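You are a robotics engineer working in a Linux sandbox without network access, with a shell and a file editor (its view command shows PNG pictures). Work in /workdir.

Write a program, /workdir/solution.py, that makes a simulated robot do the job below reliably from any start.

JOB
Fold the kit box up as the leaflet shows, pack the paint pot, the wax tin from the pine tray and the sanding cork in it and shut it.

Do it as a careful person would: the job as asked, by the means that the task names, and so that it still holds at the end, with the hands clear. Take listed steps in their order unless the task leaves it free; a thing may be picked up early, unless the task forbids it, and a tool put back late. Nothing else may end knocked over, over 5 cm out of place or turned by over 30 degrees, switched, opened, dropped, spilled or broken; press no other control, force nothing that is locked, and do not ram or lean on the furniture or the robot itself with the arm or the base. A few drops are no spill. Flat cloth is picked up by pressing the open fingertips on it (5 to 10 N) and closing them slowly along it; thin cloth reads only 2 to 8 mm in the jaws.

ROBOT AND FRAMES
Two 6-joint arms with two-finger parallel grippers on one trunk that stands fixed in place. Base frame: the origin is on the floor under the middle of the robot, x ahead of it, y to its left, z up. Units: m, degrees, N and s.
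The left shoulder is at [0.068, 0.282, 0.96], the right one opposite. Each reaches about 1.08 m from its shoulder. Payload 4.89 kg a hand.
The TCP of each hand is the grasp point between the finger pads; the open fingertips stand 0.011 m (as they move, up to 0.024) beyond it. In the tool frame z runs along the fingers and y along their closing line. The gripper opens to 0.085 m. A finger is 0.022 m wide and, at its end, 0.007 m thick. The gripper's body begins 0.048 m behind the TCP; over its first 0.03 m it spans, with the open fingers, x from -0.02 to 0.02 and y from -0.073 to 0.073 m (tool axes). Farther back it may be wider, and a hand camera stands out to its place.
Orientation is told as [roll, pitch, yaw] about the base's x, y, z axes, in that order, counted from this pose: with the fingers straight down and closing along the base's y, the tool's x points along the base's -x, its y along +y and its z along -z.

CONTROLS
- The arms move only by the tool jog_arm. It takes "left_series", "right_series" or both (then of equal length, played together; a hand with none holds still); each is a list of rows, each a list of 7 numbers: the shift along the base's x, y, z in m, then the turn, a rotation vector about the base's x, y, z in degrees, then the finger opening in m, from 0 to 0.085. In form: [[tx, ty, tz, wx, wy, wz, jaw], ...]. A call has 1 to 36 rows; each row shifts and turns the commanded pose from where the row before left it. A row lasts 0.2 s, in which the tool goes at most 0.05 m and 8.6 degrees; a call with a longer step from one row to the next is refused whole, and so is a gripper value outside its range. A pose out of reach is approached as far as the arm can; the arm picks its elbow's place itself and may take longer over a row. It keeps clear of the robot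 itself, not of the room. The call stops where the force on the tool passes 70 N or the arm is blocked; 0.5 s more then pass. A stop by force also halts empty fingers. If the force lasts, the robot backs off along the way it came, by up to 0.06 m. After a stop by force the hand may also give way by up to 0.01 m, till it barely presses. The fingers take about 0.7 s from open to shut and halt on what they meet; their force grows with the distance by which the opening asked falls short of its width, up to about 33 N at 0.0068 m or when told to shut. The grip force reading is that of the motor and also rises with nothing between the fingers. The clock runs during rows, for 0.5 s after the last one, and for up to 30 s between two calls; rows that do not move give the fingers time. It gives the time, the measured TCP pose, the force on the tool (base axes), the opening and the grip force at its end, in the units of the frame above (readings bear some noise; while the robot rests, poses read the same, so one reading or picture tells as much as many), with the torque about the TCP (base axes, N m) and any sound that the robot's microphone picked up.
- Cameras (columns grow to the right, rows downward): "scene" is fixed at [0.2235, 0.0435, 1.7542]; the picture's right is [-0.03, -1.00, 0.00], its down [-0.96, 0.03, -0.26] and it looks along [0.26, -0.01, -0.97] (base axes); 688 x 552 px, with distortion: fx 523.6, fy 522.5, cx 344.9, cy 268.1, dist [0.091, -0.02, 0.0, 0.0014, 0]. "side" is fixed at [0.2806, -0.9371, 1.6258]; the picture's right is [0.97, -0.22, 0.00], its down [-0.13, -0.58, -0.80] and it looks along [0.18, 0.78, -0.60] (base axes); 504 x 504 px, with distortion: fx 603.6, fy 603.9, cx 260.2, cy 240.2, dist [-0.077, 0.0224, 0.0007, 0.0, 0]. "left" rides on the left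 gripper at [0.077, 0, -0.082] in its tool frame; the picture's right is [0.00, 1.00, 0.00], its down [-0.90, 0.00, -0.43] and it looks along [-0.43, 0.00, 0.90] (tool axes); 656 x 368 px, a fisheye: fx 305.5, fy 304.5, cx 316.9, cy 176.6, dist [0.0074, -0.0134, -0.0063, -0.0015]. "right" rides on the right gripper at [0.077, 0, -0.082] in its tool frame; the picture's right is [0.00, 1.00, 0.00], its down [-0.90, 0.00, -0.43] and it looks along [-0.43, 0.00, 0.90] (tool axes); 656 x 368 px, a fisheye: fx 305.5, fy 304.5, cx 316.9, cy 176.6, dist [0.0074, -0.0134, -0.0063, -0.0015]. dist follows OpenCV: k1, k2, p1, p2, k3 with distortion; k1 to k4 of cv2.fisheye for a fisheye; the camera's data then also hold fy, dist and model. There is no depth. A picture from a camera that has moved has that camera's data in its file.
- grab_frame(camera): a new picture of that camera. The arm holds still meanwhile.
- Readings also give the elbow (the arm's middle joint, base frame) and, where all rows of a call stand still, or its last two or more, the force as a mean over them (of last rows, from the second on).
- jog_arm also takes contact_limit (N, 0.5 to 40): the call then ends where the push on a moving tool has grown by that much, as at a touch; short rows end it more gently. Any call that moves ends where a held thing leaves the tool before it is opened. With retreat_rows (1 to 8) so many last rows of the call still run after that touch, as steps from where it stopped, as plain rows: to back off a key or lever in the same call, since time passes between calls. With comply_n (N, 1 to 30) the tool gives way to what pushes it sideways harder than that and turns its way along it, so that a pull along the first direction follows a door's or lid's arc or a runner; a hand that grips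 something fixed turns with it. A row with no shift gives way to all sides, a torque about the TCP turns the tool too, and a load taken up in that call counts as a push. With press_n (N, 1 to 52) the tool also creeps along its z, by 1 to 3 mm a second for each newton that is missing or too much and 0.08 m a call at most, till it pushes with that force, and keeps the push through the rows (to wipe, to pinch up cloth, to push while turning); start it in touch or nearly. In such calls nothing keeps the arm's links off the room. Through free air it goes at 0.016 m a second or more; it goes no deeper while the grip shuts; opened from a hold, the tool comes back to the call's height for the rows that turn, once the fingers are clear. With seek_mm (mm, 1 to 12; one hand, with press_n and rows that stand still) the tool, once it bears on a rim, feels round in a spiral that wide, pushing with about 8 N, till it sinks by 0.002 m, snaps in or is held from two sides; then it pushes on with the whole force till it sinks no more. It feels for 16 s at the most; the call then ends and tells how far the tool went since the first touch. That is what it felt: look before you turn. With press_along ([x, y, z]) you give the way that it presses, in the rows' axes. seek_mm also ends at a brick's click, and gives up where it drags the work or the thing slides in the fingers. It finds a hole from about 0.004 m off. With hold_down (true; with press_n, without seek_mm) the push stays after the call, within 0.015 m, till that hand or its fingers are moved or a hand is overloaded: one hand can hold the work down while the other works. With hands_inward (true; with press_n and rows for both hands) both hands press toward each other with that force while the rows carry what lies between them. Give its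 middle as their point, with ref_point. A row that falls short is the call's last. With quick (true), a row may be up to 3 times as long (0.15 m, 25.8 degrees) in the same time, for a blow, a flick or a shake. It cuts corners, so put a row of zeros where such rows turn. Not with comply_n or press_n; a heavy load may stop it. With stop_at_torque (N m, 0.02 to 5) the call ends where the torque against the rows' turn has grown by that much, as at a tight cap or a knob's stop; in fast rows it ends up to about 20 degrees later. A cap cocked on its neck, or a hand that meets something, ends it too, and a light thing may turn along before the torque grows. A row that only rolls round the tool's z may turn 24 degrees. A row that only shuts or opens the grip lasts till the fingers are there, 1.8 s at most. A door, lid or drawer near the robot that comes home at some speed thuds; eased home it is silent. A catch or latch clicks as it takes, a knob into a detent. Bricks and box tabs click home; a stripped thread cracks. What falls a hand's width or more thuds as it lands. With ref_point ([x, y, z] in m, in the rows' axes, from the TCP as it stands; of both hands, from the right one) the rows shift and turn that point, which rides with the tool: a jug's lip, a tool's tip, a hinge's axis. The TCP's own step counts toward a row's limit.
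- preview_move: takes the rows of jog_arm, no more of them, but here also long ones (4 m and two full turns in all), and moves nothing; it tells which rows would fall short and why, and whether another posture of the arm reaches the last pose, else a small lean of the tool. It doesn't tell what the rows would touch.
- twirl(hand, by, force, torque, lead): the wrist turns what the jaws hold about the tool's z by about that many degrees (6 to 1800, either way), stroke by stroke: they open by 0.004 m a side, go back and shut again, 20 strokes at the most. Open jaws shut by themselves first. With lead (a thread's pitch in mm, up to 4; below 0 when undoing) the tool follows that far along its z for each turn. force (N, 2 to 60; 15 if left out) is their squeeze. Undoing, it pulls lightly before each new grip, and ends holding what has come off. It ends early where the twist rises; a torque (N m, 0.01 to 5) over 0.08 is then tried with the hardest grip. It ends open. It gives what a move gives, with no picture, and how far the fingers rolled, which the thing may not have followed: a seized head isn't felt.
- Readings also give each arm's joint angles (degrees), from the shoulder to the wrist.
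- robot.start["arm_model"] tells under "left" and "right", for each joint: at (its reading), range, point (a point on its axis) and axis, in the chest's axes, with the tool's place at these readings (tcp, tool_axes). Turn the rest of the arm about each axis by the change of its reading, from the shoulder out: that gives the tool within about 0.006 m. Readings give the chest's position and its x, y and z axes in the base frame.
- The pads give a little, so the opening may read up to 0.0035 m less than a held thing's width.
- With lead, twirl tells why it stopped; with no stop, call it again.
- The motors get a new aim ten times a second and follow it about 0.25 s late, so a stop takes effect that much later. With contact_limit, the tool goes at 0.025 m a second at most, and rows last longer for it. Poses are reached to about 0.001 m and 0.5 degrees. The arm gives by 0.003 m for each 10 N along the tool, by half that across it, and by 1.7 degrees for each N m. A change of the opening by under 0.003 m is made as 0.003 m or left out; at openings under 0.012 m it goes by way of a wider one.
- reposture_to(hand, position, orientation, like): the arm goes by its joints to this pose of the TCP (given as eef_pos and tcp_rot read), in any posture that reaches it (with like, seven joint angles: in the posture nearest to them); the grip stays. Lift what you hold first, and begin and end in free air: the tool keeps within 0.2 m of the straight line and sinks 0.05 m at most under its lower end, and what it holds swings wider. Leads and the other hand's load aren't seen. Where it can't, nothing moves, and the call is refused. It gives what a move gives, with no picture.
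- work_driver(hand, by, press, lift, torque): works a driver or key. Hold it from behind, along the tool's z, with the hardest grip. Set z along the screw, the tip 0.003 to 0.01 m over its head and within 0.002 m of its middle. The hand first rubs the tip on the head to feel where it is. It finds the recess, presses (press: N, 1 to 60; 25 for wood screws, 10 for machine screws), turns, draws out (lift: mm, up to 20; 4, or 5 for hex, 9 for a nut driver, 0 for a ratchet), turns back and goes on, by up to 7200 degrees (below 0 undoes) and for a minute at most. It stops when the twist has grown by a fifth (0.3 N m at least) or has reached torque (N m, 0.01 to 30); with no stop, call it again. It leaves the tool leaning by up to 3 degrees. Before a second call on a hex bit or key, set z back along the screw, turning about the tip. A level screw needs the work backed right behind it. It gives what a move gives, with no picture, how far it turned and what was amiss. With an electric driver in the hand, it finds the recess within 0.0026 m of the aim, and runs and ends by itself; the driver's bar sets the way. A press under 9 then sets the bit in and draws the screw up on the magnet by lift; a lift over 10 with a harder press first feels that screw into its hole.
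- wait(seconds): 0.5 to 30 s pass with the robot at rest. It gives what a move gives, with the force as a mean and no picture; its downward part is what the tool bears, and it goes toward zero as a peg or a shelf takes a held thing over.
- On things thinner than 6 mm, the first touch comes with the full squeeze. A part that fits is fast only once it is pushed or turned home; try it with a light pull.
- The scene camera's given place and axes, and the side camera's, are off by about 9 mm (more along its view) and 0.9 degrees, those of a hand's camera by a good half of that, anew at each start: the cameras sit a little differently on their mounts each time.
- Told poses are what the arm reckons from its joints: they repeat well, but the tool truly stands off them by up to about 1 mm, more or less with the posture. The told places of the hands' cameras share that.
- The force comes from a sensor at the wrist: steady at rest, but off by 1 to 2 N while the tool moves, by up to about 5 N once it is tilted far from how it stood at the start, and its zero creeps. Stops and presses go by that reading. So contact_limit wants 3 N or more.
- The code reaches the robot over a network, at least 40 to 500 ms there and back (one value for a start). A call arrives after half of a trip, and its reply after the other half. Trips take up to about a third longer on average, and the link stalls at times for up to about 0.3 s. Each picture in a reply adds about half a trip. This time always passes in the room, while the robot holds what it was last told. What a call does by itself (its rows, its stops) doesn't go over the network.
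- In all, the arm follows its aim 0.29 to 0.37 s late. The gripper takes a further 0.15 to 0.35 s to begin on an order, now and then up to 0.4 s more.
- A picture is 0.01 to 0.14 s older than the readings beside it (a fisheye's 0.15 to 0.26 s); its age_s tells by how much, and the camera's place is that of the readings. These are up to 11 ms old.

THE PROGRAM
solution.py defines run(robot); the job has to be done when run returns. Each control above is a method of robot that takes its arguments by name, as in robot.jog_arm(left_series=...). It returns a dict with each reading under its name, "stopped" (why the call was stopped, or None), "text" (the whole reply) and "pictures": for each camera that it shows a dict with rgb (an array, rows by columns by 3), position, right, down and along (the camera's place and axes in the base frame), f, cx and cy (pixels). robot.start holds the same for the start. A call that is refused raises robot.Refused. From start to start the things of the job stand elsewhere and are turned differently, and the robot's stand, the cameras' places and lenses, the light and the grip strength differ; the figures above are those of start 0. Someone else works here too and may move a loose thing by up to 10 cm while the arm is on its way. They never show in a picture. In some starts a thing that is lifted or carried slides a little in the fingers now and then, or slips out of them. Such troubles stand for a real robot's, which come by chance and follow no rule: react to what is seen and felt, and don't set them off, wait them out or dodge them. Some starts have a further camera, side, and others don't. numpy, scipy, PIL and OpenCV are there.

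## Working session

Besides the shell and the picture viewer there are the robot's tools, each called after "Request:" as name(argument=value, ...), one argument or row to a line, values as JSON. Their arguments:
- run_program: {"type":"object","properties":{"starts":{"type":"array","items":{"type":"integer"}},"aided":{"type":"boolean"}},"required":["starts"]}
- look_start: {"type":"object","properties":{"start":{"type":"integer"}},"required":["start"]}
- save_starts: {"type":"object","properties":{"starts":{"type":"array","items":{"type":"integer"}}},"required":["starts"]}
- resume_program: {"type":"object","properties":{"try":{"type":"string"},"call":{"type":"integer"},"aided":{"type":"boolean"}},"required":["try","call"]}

Start 0 reads:
time_s: 0.0
left_eef_pos: [0.6767, 0.3195, 1.0203]
left_tcp_rot: [0.0, 0.0, 0.0]
left_contact_force: [0.0, 0.0, 0.0]
left_ft_torque: [0.0, 0.0, 0.0]
left_opening: 0.0853
left_gripper_force: 0.0
left_joint angles: [-3.1, 18.0, 0.0, 87.0, 105.1, 90.0, -3.2]
left_elbow: [0.1922, 0.4201, 1.3641]
right_eef_pos: [0.6605, -0.2354, 0.9783]
right_tcp_rot: [0.0, 0.0, 0.0]
right_contact_force: [0.0, 0.0, 0.0]
right_ft_torque: [0.0, 0.0, 0.0]
right_opening: 0.0853
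right_gripper_force: 0.1
right_joint angles: [4.8, 20.2, 0.0, 90.4, 110.7, 90.0, 4.8]
right_elbow: [0.2058, -0.4009, 1.3589]
chest position: [0.0001, -0.0001, 0.9601]
chest axes: [[1.0, 0.0, 0.0], [0.0, 1.0, 0.0], [0.0, 0.0, 1.0]]
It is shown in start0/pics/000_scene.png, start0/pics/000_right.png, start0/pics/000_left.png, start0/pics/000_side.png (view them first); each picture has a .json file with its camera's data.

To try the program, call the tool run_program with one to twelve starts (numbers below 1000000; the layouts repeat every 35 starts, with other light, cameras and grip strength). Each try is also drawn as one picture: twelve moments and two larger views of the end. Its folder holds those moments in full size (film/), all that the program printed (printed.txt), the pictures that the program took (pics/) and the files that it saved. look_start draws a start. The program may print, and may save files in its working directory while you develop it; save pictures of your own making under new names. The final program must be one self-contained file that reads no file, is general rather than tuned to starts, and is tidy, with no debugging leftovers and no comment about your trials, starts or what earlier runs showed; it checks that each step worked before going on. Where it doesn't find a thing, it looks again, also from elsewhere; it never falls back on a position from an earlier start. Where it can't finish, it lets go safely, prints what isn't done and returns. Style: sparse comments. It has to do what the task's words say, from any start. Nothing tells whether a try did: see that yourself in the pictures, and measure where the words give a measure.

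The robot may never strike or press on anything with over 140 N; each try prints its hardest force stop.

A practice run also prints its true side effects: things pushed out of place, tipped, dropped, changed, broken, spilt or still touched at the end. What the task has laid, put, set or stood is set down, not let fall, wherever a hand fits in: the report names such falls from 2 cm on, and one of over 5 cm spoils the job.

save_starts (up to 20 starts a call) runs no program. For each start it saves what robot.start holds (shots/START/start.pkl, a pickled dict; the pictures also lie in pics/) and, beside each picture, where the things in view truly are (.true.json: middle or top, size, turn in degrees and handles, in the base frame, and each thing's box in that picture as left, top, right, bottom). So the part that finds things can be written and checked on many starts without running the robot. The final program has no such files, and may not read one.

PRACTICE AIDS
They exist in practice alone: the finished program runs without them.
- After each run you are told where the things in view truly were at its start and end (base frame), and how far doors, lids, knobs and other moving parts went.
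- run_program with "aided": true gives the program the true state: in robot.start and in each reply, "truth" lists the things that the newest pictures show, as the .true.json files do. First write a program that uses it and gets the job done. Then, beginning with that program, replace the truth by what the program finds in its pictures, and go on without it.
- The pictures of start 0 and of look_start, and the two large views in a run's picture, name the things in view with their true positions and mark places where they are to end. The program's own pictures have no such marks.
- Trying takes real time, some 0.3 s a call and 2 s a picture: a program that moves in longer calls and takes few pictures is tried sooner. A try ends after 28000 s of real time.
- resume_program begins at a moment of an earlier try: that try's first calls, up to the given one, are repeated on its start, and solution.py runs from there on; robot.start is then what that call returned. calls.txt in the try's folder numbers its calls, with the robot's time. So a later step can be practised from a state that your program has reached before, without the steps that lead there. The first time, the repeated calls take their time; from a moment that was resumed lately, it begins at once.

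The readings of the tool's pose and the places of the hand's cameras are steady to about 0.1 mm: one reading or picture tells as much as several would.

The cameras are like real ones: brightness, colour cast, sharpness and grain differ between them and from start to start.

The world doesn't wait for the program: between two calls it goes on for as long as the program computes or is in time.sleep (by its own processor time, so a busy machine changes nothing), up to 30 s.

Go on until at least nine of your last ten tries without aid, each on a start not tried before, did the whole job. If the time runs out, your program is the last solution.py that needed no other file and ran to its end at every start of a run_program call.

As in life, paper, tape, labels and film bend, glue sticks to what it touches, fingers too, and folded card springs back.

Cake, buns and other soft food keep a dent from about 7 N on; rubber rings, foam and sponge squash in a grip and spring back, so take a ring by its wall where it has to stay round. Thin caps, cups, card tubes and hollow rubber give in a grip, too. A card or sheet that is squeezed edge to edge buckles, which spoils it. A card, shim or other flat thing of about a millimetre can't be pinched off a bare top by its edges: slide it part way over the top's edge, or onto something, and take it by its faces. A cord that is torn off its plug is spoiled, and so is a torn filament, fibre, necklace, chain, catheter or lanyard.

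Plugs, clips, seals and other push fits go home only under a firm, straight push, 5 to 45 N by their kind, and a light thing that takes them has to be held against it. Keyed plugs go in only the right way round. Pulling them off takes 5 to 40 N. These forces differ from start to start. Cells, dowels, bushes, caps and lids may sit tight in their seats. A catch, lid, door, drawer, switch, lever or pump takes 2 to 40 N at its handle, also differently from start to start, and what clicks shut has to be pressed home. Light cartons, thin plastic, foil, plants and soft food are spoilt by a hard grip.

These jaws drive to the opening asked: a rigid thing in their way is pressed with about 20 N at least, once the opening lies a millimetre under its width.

```bash
cd /workdir; ls -laR . | head -50; cat start0/pics/*.json; nproc; free -g
```

```text
.:
total 16
drwxr-xr-x  4 agent agent 4096 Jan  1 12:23 .
drwxr-xr-x 22 root  root  4096 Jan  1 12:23 ..
drwxr-xr-x  2 agent agent 4096 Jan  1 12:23 pics
drwxr-xr-x  3 agent agent 4096 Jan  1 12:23 start0

./pics:
total 8
drwxr-xr-x 2 agent agent 4096 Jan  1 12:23 .
drwxr-xr-x 4 agent agent 4096 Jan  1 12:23 ..

./start0:
total 12
drwxr-xr-x 3 agent agent 4096 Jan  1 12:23 .
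drwxr-xr-x 4 agent agent 4096 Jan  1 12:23 ..
drwxr-xr-x 2 agent agent 4096 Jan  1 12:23 pics

./start0/pics:
total 1508
drwxr-xr-x 2 agent agent   4096 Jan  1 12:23 .
drwxr-xr-x 3 agent agent   4096 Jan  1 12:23 ..
-rw-r--r-- 1 agent agent    275 Jan  1  1970 000_left.json
-rw-r--r-- 1 agent agent 317238 Jan  1  1970 000_left.png
-rw-r--r-- 1 agent agent    276 Jan  1  1970 000_right.json
-rw-r--r-- 1 agent agent 322037 Jan  1  1970 000_right.png
-rw-r--r-- 1 agent agent    271 Jan  1  1970 000_scene.json
-rw-r--r-- 1 agent agent 522346 Jan  1  1970 000_scene.png
-rw-r--r-- 1 agent agent    271 Jan  1  1970 000_side.json
-rw-r--r-- 1 agent agent 351100 Jan  1  1970 000_side.png
{"position": [0.5988, 0.3193, 1.1015], "right": [-0.0003, 1.0, -0.0022], "down": [0.9017, 0.0012, 0.4322], "along": [0.4322, -0.0018, -0.9017], "f": 305.5, "cx": 316.9, "cy": 176.6, "fy": 304.5, "dist": [0.0074, -0.0134, -0.0063, -0.0015], "model": "fisheye", "age_s": 0.187}{"position": [0.5842, -0.2353, 1.0608], "right": [-0.0007, 1.0, -0.0018], "down": [0.9017, 0.0014, 0.4325], "along": [0.4325, -0.0014, -0.9017], "f": 305.5, "cx": 316.9, "cy": 176.6, "fy": 304.5, "dist": [0.0074, -0.0134, -0.0063, -0.0015], "model": "fisheye", "age_s": 0.172}{"position": [0.2235, 0.0435, 1.7542], "right": [-0.0282, -0.9996, 0.0], "down": [-0.9649, 0.0272, -0.2613], "along": [0.2612, -0.0074, -0.9653], "f": 523.6, "cx": 344.9, "cy": 268.1, "fy": 522.5, "dist": [0.091, -0.02, 0.0, 0.0014, 0], "model": "radial", "age_s": 0.046}{"position": [0.2806, -0.9371, 1.6258], "right": [0.975, -0.222, 0.0], "down": [-0.1328, -0.5832, -0.8014], "along": [0.1779, 0.7814, -0.5982], "f": 603.6, "cx": 260.2, "cy": 240.2, "fy": 603.9, "dist": [-0.077, 0.0224, 0.0007, 0.0, 0], "model": "radial", "age_s": 0.107}2
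               total        used        free      shared  buff/cache   available
Mem:               3           0           3           0           0           3
Swap:              0           0           0
```

View /workdir/start0/pics/000_scene.png

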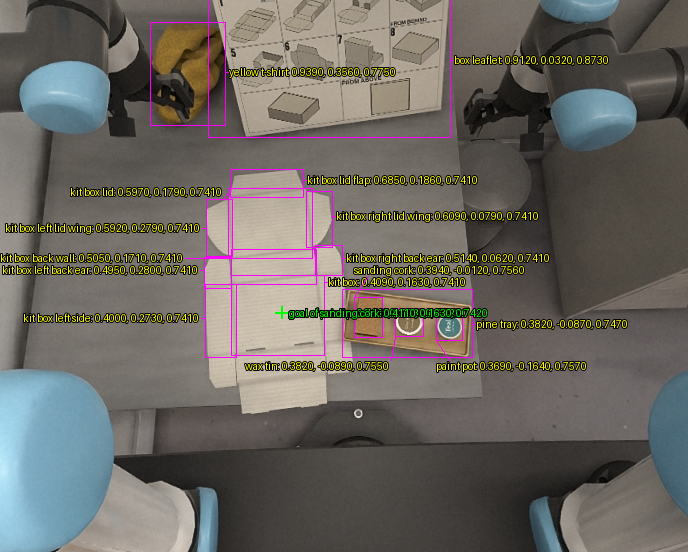

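View /workdir/start0/pics/000_right.png

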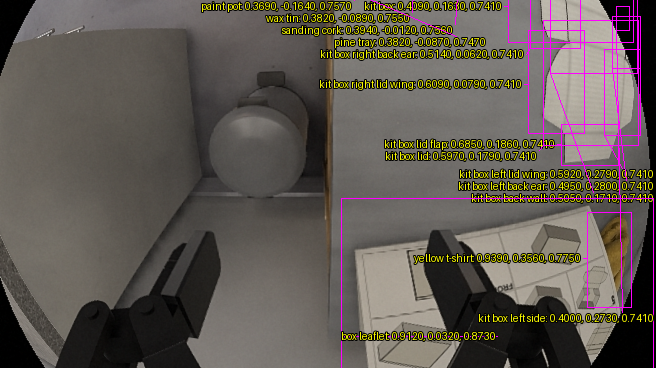

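View /workdir/start0/pics/000_left.png

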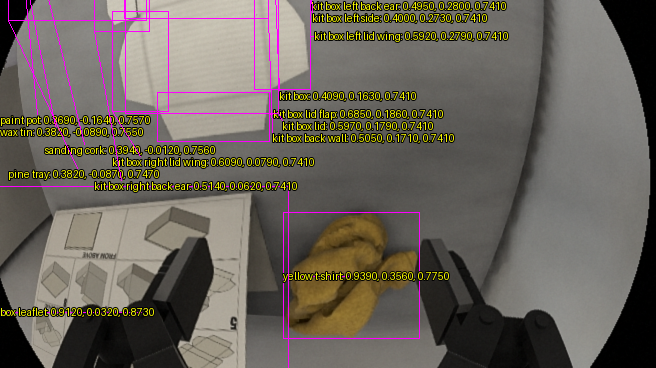

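View /workdir/start0/pics/000_side.png

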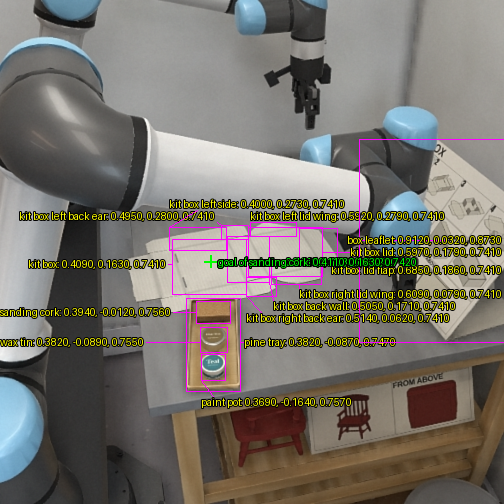

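Request:
save_starts(
  starts=[0,1,2,3,4,5,6,7,8,9,10,11,12,13,14,15,16,17,18,19],
)

```text
shots/0: start.pkl, pics/000_scene.true.json, pics/000_right.true.json, pics/000_left.true.json, pics/000_side.true.json
shots/1: start.pkl, pics/000_scene.true.json, pics/000_right.true.json, pics/000_left.true.json, pics/000_side.true.json
shots/2: start.pkl, pics/000_scene.true.json, pics/000_right.true.json, pics/000_left.true.json, pics/000_side.true.json
shots/3: start.pkl, pics/000_scene.true.json, pics/000_right.true.json, pics/000_left.true.json, pics/000_side.true.json
shots/4: start.pkl, pics/000_scene.true.json, pics/000_right.true.json, pics/000_left.true.json, pics/000_side.true.json
shots/5: start.pkl, pics/000_scene.true.json, pics/000_right.true.json, pics/000_left.true.json, pics/000_side.true.json
shots/6: start.pkl, pics/000_scene.true.json, pics/000_right.true.json, pics/000_left.true.json, pics/000_side.true.json
shots/7: start.pkl, pics/000_scene.true.json, pics/000_right.true.json, pics/000_left.true.json, pics/000_side.true.json
shots/8: start.pkl, pics/000_scene.true.json, pics/000_right.true.json, pics/000_left.true.json, pics/000_side.true.json
shots/9: start.pkl, pics/000_scene.true.json, pics/000_right.true.json, pics/000_left.true.json, pics/000_side.true.json
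shots/10: start.pkl, pics/000_scene.true.json, pics/000_right.true.json, pics/000_left.true.json, pics/000_side.true.json
shots/11: start.pkl, pics/000_scene.true.json, pics/000_right.true.json, pics/000_left.true.json, pics/000_side.true.json
shots/12: start.pkl, pics/000_scene.true.json, pics/000_right.true.json, pics/000_left.true.json, pics/000_side.true.json
shots/13: start.pkl, pics/000_scene.true.json, pics/000_right.true.json, pics/000_left.true.json, pics/000_side.true.json
shots/14: start.pkl, pics/000_scene.true.json, pics/000_right.true.json, pics/000_left.true.json, pics/000_side.true.json
shots/15: start.pkl, pics/000_scene.true.json, pics/000_right.true.json, pics/000_left.true.json, pics/000_side.true.json
shots/16: start.pkl, pics/000_scene.true.json, pics/000_right.true.json, pics/000_left.true.json, pics/000_side.true.json
shots/17: start.pkl, pics/000_scene.true.json, pics/000_right.true.json, pics/000_left.true.json, pics/000_side.true.json
shots/18: start.pkl, pics/000_scene.true.json, pics/000_right.true.json, pics/000_left.true.json, pics/000_side.true.json
shots/19: start.pkl, pics/000_scene.true.json, pics/000_right.true.json, pics/000_left.true.json, pics/000_side.true.json
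```

```bash
cd /workdir; ls shots/0 shots/0/pics; cat shots/0/pics/000_scene.true.json; python3 -c "
import pickle
d=pickle.load(open('shots/0/start.pkl','rb'))
for k,v in d.items():
    if k=='pictures':
        for c,p in v.items(): print(c,{a:(b if a!='rgb' else b.shape) for a,b in p.items()})
    else: print(k,v)
"
```

```text
shots/0:
pics
start.pkl

shots/0/pics:
000_left.json
000_left.png
000_left.true.json
000_right.json
000_right.png
000_right.true.json
000_scene.json
000_scene.png
000_scene.true.json
000_side.json
000_side.png
000_side.true.json
{"time_s": 0.0, "things": [{"name": "kit box", "centre": [0.409, 0.163, 0.741], "size": [0.167, 0.139, 0.002], "yaw": -85.0, "tilt": 0, "foot_top_z": [0.74, 0.742], "box": [231, 275, 324, 355]}, {"name": "paint pot", "centre": [0.369, -0.164, 0.757], "size": [0.046, 0.046, 0.025], "yaw": -9.0, "tilt": 1, "foot_top_z": [0.744, 0.77], "box": [436, 315, 462, 340]}, {"name": "kit box inside", "top": [0.411, 0.163, 0.742], "size": [0.141, 0.106], "yaw": -85.0}, {"name": "wax tin", "centre": [0.382, -0.089, 0.755], "size": [0.052, 0.052, 0.02], "yaw": -9.0, "tilt": 1, "foot_top_z": [0.745, 0.765], "box": [395, 308, 423, 336]}, {"name": "sanding cork", "centre": [0.394, -0.012, 0.756], "size": [0.07, 0.045, 0.02], "yaw": -9.0, "tilt": 1, "foot_top_z": [0.746, 0.766], "box": [354, 297, 382, 337]}, {"name": "kit box left lid wing", "centre": [0.592, 0.279, 0.741], "handles": [[0.604, 0.298, 0.741]], "moves": "turns", "axis": [1.0, 0.08, 0.0], "pivot": [0.591, 0.259, 0.741], "now": 0.0, "shut_open": [90.0, 0.0], "box": [206, 199, 232, 256]}, {"name": "kit box lid flap", "centre": [0.685, 0.186, 0.741], "handles": [[0.701, 0.188, 0.741]], "moves": "turns", "axis": [0.08, -1.0, 0.0], "pivot": [0.663, 0.184, 0.741], "now": -0.0, "shut_open":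 [90.0, 0.0], "box": [230, 169, 303, 197]}, {"name": "kit box lid", "centre": [0.597, 0.179, 0.741], "moves": "turns", "axis": [0.08, -1.0, 0.0], "pivot": [0.531, 0.173, 0.741], "now": 0.0, "shut_open": [90.0, 0.0], "box": [228, 188, 312, 258]}, {"name": "kit box left back ear", "centre": [0.495, 0.28, 0.741], "handles": [[0.518, 0.271, 0.741]], "moves": "turns", "axis": [0.08, -1.0, 0.0], "pivot": [0.467, 0.279, 0.741], "now": -0.0, "shut_open": [90.0, 0.0], "box": [204, 257, 231, 288]}, {"name": "yellow t-shirt", "centre": [0.939, 0.356, 0.775], "corners": [[0.824, 0.386, 0.743], [0.99, 0.27, 0.799], [1.036, 0.354, 0.771], [0.921, 0.479, 0.745]], "top_z": 0.843, "own_corners": [[0.963, 0.296, 0.741], [0.916, 0.347, 0.741], [0.95, 0.462, 0.741], [0.978, 0.38, 0.741]], "lies_open": 0.17, "neck": [0.96, 0.372, 0.817], "box": [150, 22, 225, 125]}, {"name": "kit box back wall", "centre": [0.505, 0.171, 0.741], "moves": "turns", "axis": [0.08, -1.0, 0.0], "pivot": [0.479, 0.169, 0.741], "now": -0.0, "shut_open": [90.0, 0.0], "box": [231, 249, 316, 284]}, {"name": "kit box right lid wing", "centre": [0.609, 0.079, 0.741], "handles": [[0.624, 0.063, 0.741]], "moves": "turns", "axis": [-1.0, -0.08, 0.0], "pivot": [0.604, 0.099, 0.741], "now": 0.0, "shut_open": [90.0, 0.0], "box": [306, 191, 332, 247]}, {"name": "pine tray", "centre": [0.382, -0.087, 0.747], "size": [0.1, 0.24, 0.012], "yaw": -9.0, "tilt": 1, "foot_top_z": [0.74, 0.754], "box": [342, 289, 472, 357]}, {"name": "box leaflet", "centre": [0.912, 0.032, 0.873], "size": [0.42, 0.193, 0.265], "yaw": -83.0, "tilt": 0, "foot_top_z": [0.74, 1.005], "box": [208, -19, 450, 137]}, {"name": "kit box left side", "centre": [0.4, 0.273, 0.741], "moves": "turns", "axis": [1.0, 0.08, 0.0], "pivot": [0.402, 0.246, 0.741], "now": 0.0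, "shut_open": [90.0, 0.0], "box": [205, 284, 236, 357]}, {"name": "kit box right back ear", "centre": [0.514, 0.062, 0.741], "handles": [[0.535, 0.068, 0.741]], "moves": "turns", "axis": [0.08, -1.0, 0.0], "pivot": [0.486, 0.059, 0.741], "now": 0.0, "shut_open": [90.0, 0.0], "box": [315, 245, 342, 275]}]}stopped None
text time_s: 0.0
left_eef_pos: [0.6767, 0.3195, 1.0203]
left_tcp_rot: [0.0, 0.0, 0.0]
left_contact_force: [0.0, 0.0, 0.0]
left_ft_torque: [0.0, 0.0, 0.0]
left_opening: 0.0853
left_gripper_force: 0.0
left_joint angles: [-3.1, 18.0, 0.0, 87.0, 105.1, 90.0, -3.2]
left_elbow: [0.1922, 0.4201, 1.3641]
right_eef_pos: [0.6605, -0.2354, 0.9783]
right_tcp_rot: [0.0, 0.0, 0.0]
right_contact_force: [0.0, 0.0, 0.0]
right_ft_torque: [0.0, 0.0, 0.0]
right_opening: 0.0853
right_gripper_force: 0.1
right_joint angles: [4.8, 20.2, 0.0, 90.4, 110.7, 90.0, 4.8]
right_elbow: [0.2058, -0.4009, 1.3589]
chest position: [0.0001, -0.0001, 0.9601]
chest axes: [[1.0, 0.0, 0.0], [0.0, 1.0, 0.0], [0.0, 0.0, 1.0]]
time_s 0.0
left_eef_pos [0.6767, 0.3195, 1.0203]
left_tcp_rot [0.0, 0.0, 0.0]
left_contact_force [0.0, 0.0, 0.0]
left_ft_torque [0.0, 0.0, 0.0]
left_opening 0.0853
left_gripper_force 0.0
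left_joint angles [-3.1, 18.0, 0.0, 87.0, 105.1, 90.0, -3.2]
left_elbow [0.1922, 0.4201, 1.3641]
right_eef_pos [0.6605, -0.2354, 0.9783]
right_tcp_rot [0.0, 0.0, 0.0]
right_contact_force [0.0, 0.0, 0.0]
right_ft_torque [0.0, 0.0, 0.0]
right_opening 0.0853
right_gripper_force 0.1
right_joint angles [4.8, 20.2, 0.0, 90.4, 110.7, 90.0, 4.8]
right_elbow [0.2058, -0.4009, 1.3589]
chest position [0.0001, -0.0001, 0.9601]
chest axes [[1.0, 0.0, 0.0], [0.0, 1.0, 0.0], [0.0, 0.0, 1.0]]
scene {'position': array([0.2235, 0.0435, 1.7542]), 'right': array([-0.0282, -0.9996,  0.    ]), 'down': array([-0.9649,  0.0272, -0.2613]), 'along': array([ 0.2612, -0.0074, -0.9653]), 'f': 523.6, 'cx': 344.9, 'cy': 268.1, 'fy': 522.5, 'dist': array([ 0.091 , -0.02  ,  0.    ,  0.0014,  0.    ]), 'model': 'radial', 'age_s': 0.046, 'rgb': (552, 688, 3)}
right {'position': array([ 0.5842, -0.2353,  1.0608]), 'right': array([-7.0e-04,  1.0e+00, -1.8e-03]), 'down': array([0.9017, 0.0014, 0.4325]), 'along': array([ 0.4325, -0.0014, -0.9017]), 'f': 305.5, 'cx': 316.9, 'cy': 176.6, 'fy': 304.5, 'dist': array([ 0.0074, -0.0134, -0.0063, -0.0015]), 'model': 'fisheye', 'age_s': 0.172, 'rgb': (368, 656, 3)}
left {'position': array([0.5988, 0.3193, 1.1015]), 'right': array([-3.0e-04,  1.0e+00, -2.2e-03]), 'down': array([0.9017, 0.0012, 0.4322]), 'along': array([ 0.4322, -0.0018, -0.9017]), 'f': 305.5, 'cx': 316.9, 'cy': 176.6, 'fy': 304.5, 'dist': array([ 0.0074, -0.0134, -0.0063, -0.0015]), 'model': 'fisheye', 'age_s': 0.187, 'rgb': (368, 656, 3)}
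side {'position': array([ 0.2806, -0.9371,  1.6258]), 'right': array([ 0.975, -0.222,  0.   ]), 'down': array([-0.1328, -0.5832, -0.8014]), 'along': array([ 0.1779,  0.7814, -0.5982]), 'f': 603.6, 'cx': 260.2, 'cy': 240.2, 'fy': 603.9, 'dist': array([-0.077 ,  0.0224,  0.0007,  0.    ,  0.    ]), 'model': 'radial', 'age_s': 0.107, 'rgb': (504, 504, 3)}
arm_model {'left': {'at': [-3.12, 18.03, 0.0, 87.03, 105.07, 90.0, -3.15], 'range': [[-170.0, 170.0], [-95.0, 112.0], [0.0, 0.0], [2.0, 164.0], [-66.0, 273.0], [-170.0, 170.0], [-175.0, 175.0]], 'point': [[0.06, 0.42, 0.0], [0.0675, 0.2822, 0.0], [0.0675, 0.2822, 0.0], [0.1917, 0.4202, 0.4041], [0.5697, 0.4408, 0.3023], [0.5766, 0.314, 0.3023], [0.6765, 0.3194, 0.2024]], 'axis': [[0.0, 0.0, -1.0], [-0.0545, 0.9985, 0.0], [0.0, 0.0, 0.0], [-0.0545, 0.9985, 0.0], [0.0545, -0.9985, 0.0], [0.9985, 0.0545, 0.0004], [-0.0004, 0.0001, 1.0]], 'slides': [False, False, False, False, False, False, False], 'tcp': [0.6766, 0.3194, 0.0603], 'tool_axes': [[-1.0, 0.0005, -0.0004], [0.0005, 1.0, -0.0001], [0.0004, -0.0001, -1.0]]}, 'right': {'at': [4.79, 20.24, 0.0, 90.42, 110.69, 90.0, 4.79], 'range': [[-170.0, 170.0], [-95.0, 112.0], [0.0, 0.0], [2.0, 164.0], [-66.0, 273.0], [-170.0, 170.0], [-175.0, 175.0]], 'point': [[0.06, -0.42, 0.0], [0.0485, -0.2825, 0.0], [0.0485, -0.2825, 0.0], [0.206, -0.4007, 0.3987], [0.5715, -0.3701, 0.2604], [0.5608, -0.2435, 0.2604], [0.6605, -0.2352, 0.1605]], 'axis': [[0.0, 0.0, 1.0], [-0.0835, 0.9965, 0.0], [0.0, 0.0, 0.0], [-0.0835, 0.9965, 0.0], [0.0835, -0.9965, 0.0], [-0.9965, -0.0835, -0.0005], [0.0005, 0.0, -1.0]], 'slides': [False, False, False, False, False, False, False], 'tcp': [0.6606, -0.2352, 0.0184], 'tool_axes': [[-1.0, 0.0, -0.0005], [0.0, 1.0, 0.0], [0.0005, 0.0, -1.0]]}}
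```

Request:
save_starts(
  starts=[20,21,22,23,24,25,26,27,28,29,30,31,32,33,34],
)

```text
shots/20: start.pkl, pics/000_scene.true.json, pics/000_right.true.json, pics/000_left.true.json, pics/000_side.true.json
shots/21: start.pkl, pics/000_scene.true.json, pics/000_right.true.json, pics/000_left.true.json, pics/000_side.true.json
shots/22: start.pkl, pics/000_scene.true.json, pics/000_right.true.json, pics/000_left.true.json, pics/000_side.true.json
shots/23: start.pkl, pics/000_scene.true.json, pics/000_right.true.json, pics/000_left.true.json, pics/000_side.true.json
shots/24: start.pkl, pics/000_scene.true.json, pics/000_right.true.json, pics/000_left.true.json, pics/000_side.true.json
shots/25: start.pkl, pics/000_scene.true.json, pics/000_right.true.json, pics/000_left.true.json, pics/000_side.true.json
shots/26: start.pkl, pics/000_scene.true.json, pics/000_right.true.json, pics/000_left.true.json, pics/000_side.true.json
shots/27: start.pkl, pics/000_scene.true.json, pics/000_right.true.json, pics/000_left.true.json, pics/000_side.true.json
shots/28: start.pkl, pics/000_scene.true.json, pics/000_right.true.json, pics/000_left.true.json, pics/000_side.true.json
shots/29: start.pkl, pics/000_scene.true.json, pics/000_right.true.json, pics/000_left.true.json, pics/000_side.true.json
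shots/30: start.pkl, pics/000_scene.true.json, pics/000_right.true.json, pics/000_left.true.json, pics/000_side.true.json
shots/31: start.pkl, pics/000_scene.true.json, pics/000_right.true.json, pics/000_left.true.json, pics/000_side.true.json
shots/32: start.pkl, pics/000_scene.true.json, pics/000_right.true.json, pics/000_left.true.json, pics/000_side.true.json
shots/33: start.pkl, pics/000_scene.true.json, pics/000_right.true.json, pics/000_left.true.json, pics/000_side.true.json
shots/34: start.pkl, pics/000_scene.true.json, pics/000_right.true.json, pics/000_left.true.json, pics/000_side.true.json
```

```bash
cd /workdir; cat > mont.py <<'E'
import sys,numpy as np
from PIL import Image, ImageDraw
def mont(files,out,cols,scale=1.0,labels=None):
    ims=[Image.open(f).convert('RGB') if isinstance(f,str) else Image.fromarray(f) for f in files]
    ims=[i.resize((int(i.width*scale),int(i.height*scale)),Image.LANCZOS) for i in ims]
    w=max(i.width for i in ims);h=max(i.height for i in ims)
    rows=(len(ims)+cols-1)//cols
    M=Image.new('RGB',(w*cols,h*rows))
    d=ImageDraw.Draw(M)
    for k,i in enumerate(ims):
        M.paste(i,((k%cols)*w,(k//cols)*h))
        d.text(((k%cols)*w+3,(k//cols)*h+3),labels[k] if labels else (files[k][-22:] if isinstance(files[k],str) else str(k)),fill=(255,255,0))
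    M.save(out)
if __name__=='__main__':
    mont(sys.argv[4:],sys.argv[1],int(sys.argv[2]),float(sys.argv[3]))
E
python3 - <<'E'
from mont import *
import pickle
for a in range(3):
    idx=list(range(a*12,min(35,a*12+12)))
    mont([pickle.load(open(f'shots/{i}/start.pkl','rb'))['pictures']['scene']['rgb'] for i in idx],f'm{a}.png',4,0.7,[str(i) for i in idx])
E
```

```text
(no output)
```

View /workdir/m0.png

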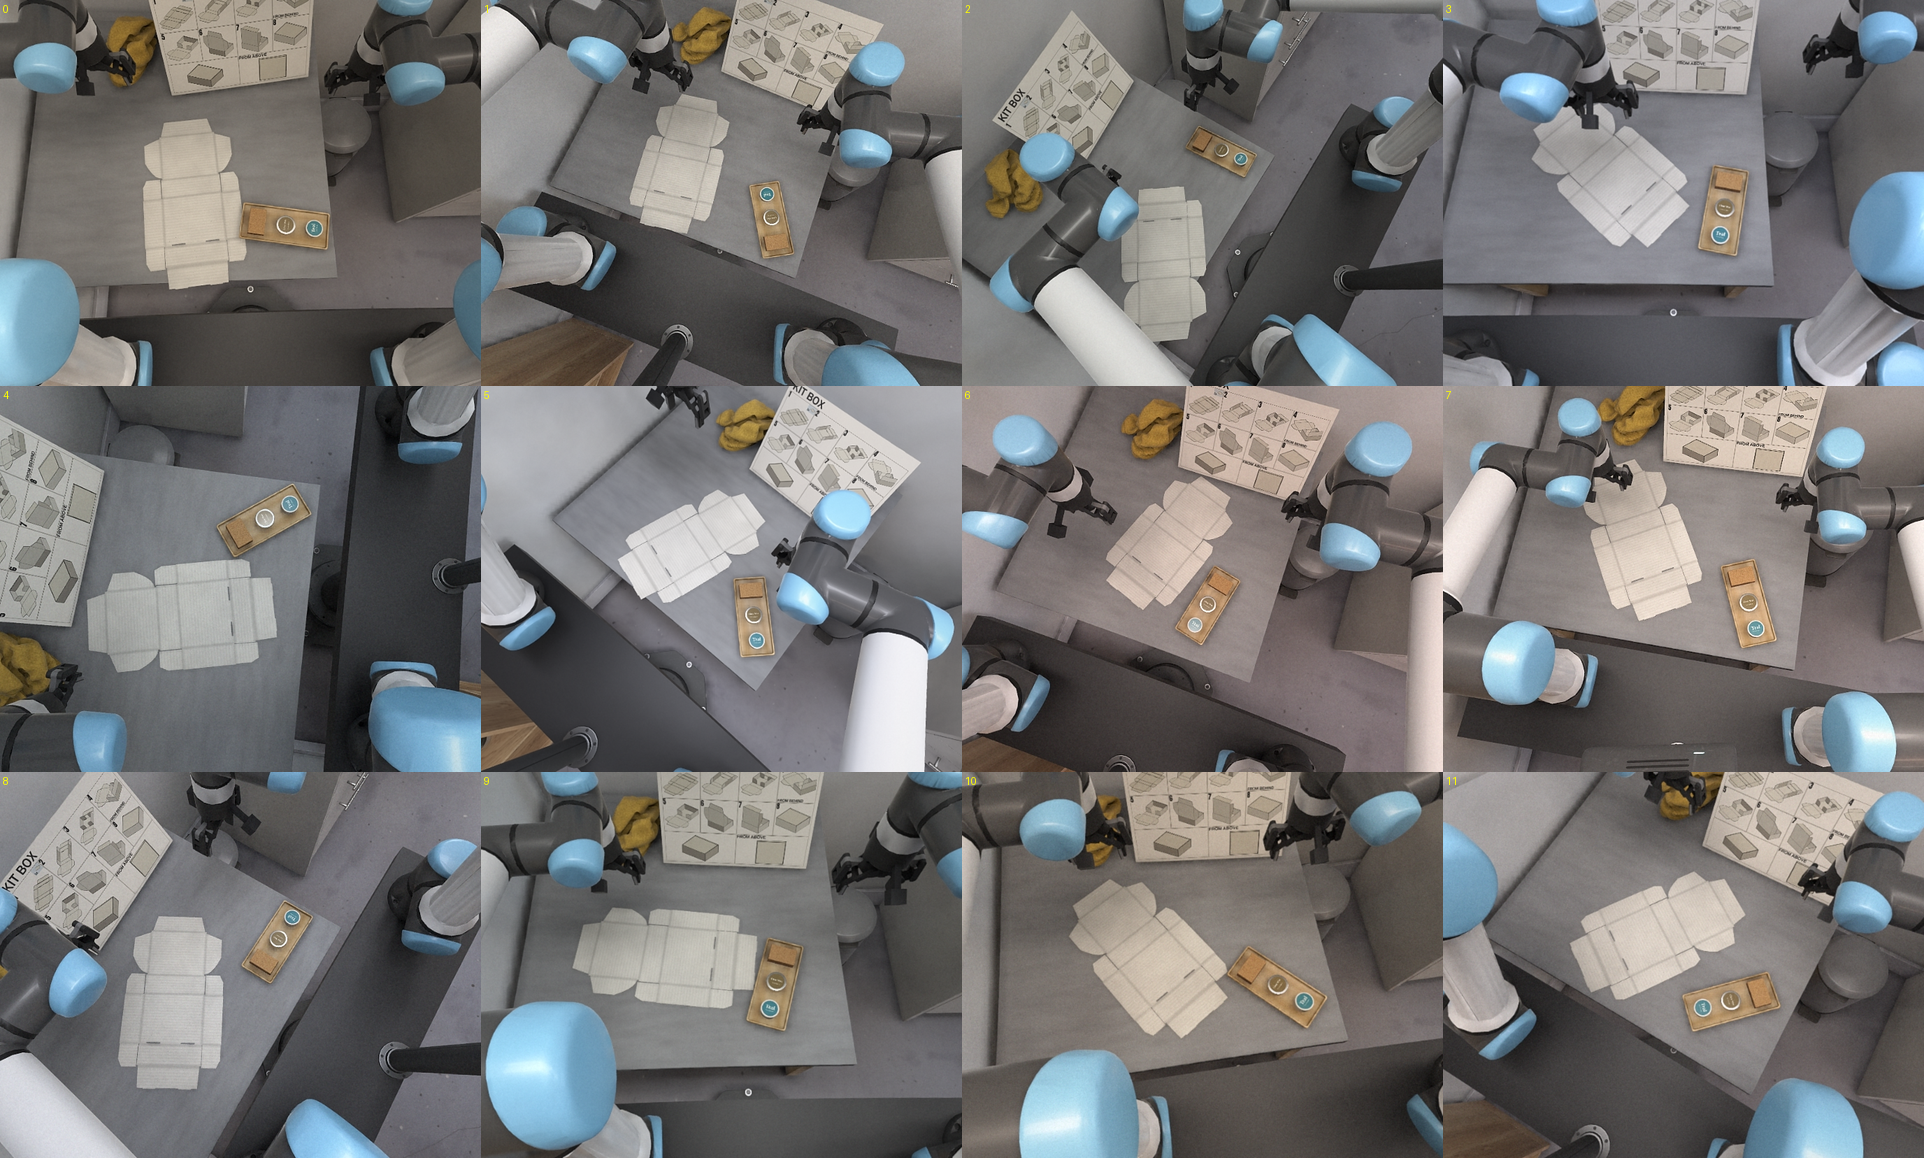

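View /workdir/m1.png

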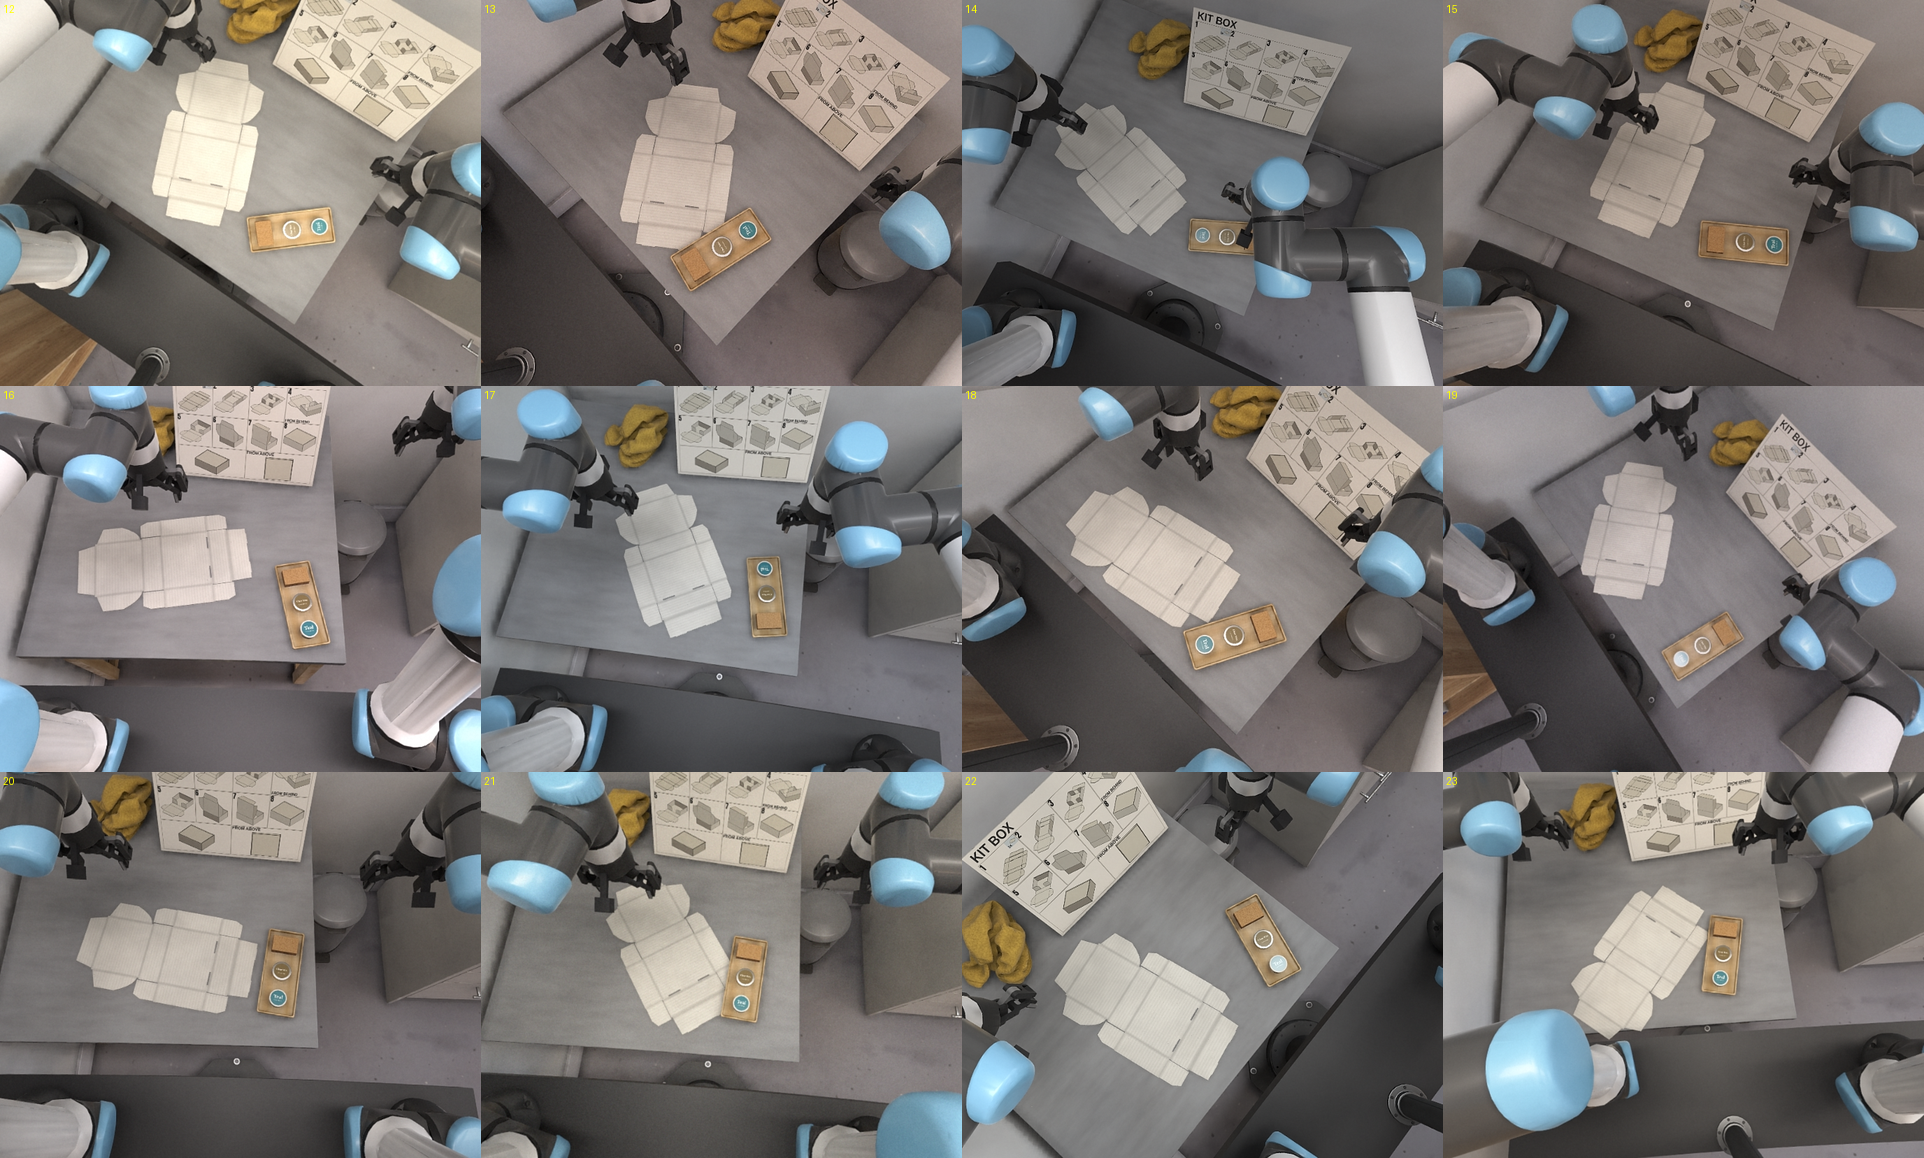

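View /workdir/m2.png

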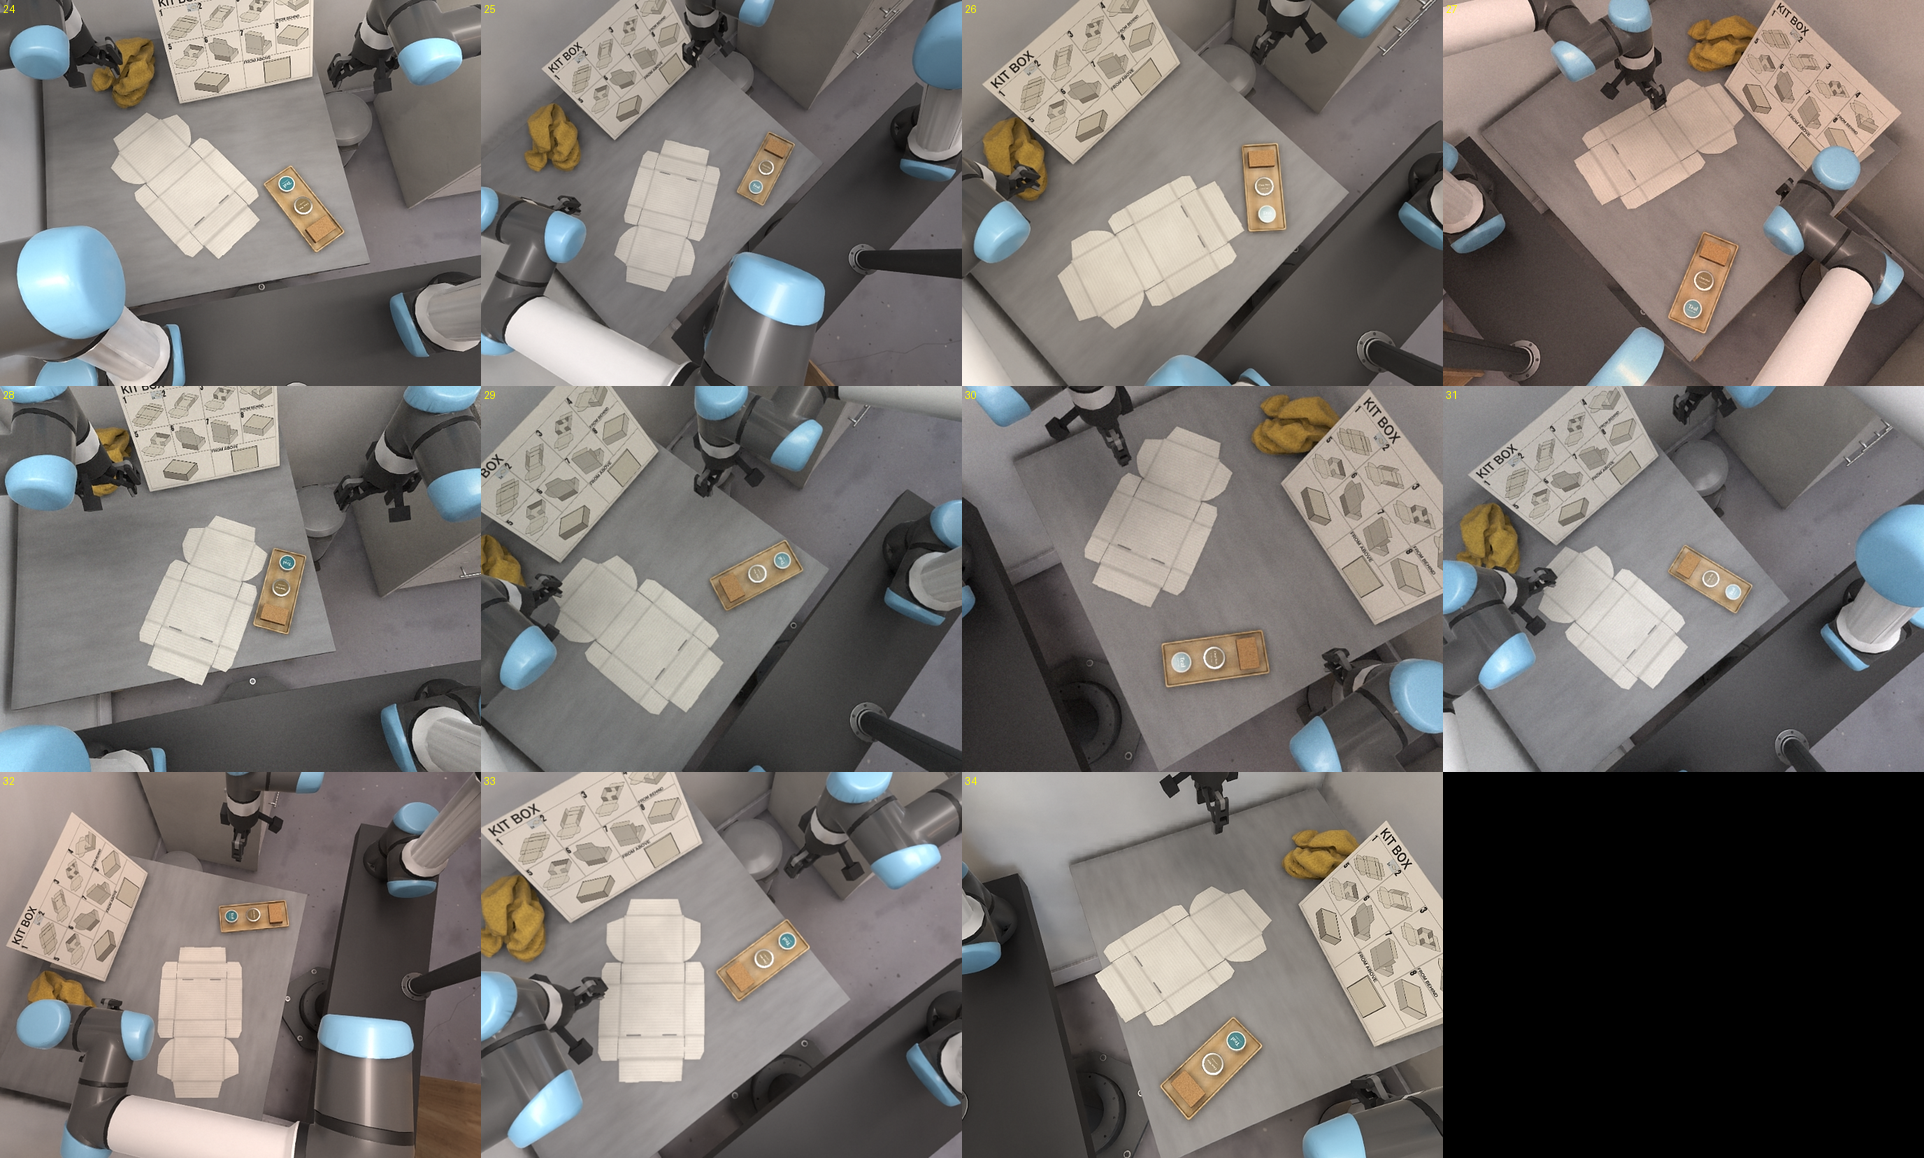

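```bash
cd /workdir; python3 - <<'E'
import json,glob,pickle,numpy as np
names=set()
for i in range(35):
    T={}
    for f in glob.glob(f'shots/{i}/pics/*.true.json'):
        for t in json.load(open(f))['things']: T[t['name']]=t
    names|=set(T)
    d=pickle.load(open(f'shots/{i}/start.pkl','rb'))
    b=T['kit box'];tr=T['pine tray'];lf=T.get('box leaflet',{})
    print(i,'box',b['centre'],b['size'],(b['yaw']+90+180)%360-180,'tray',tr['centre'][:2],tr['yaw'],'leaf',lf.get('centre'),lf.get('yaw'),'side' in d['pictures'], d['chest position'][2])
print(names)
for i in (0,1,2,3):
    T={}
    for f in glob.glob(f'shots/{i}/pics/*.true.json'):
        for t in json.load(open(f))['things']: T[t['name']]=t
    b=T['kit box'];a=np.radians(b['yaw']+90);R=np.array([[np.cos(a),np.sin(a),0],[-np.sin(a),np.cos(a),0],[0,0,1]])
    print(i)
    for n,t in T.items():
        if 'pivot' in t:
            f=lambda p:np.round(R@(np.array(p)-b['centre']),4).tolist()
            print(' ',n,'c',f(t['centre']),'piv',f(t['pivot']),'ax',np.round(R@t['axis'],2),t['shut_open'],[f(h) for h in t.get('handles',[])])
        elif 'size' in t: print(' ',n,t['size'])
E
```

```text
0 box [0.409, 0.163, 0.741] [0.167, 0.139, 0.002] 5.0 tray [0.382, -0.087] -9.0 leaf [0.912, 0.032, 0.873] -83.0 True 0.9601
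1 box [0.366, 0.197, 0.741] [0.167, 0.139, 0.002] 8.0 tray [0.339, -0.141] 120.0 leaf [0.867, -0.017, 0.873] -95.0 True 0.9601
2 box [0.457, 0.196, 0.741] [0.167, 0.139, 0.002] 127.0 tray [0.462, -0.176] -86.0 leaf None None True 0.9599Traceback (most recent call last):
  File "<stdin>", line 9, in <module>
KeyError: 'pine tray'
```

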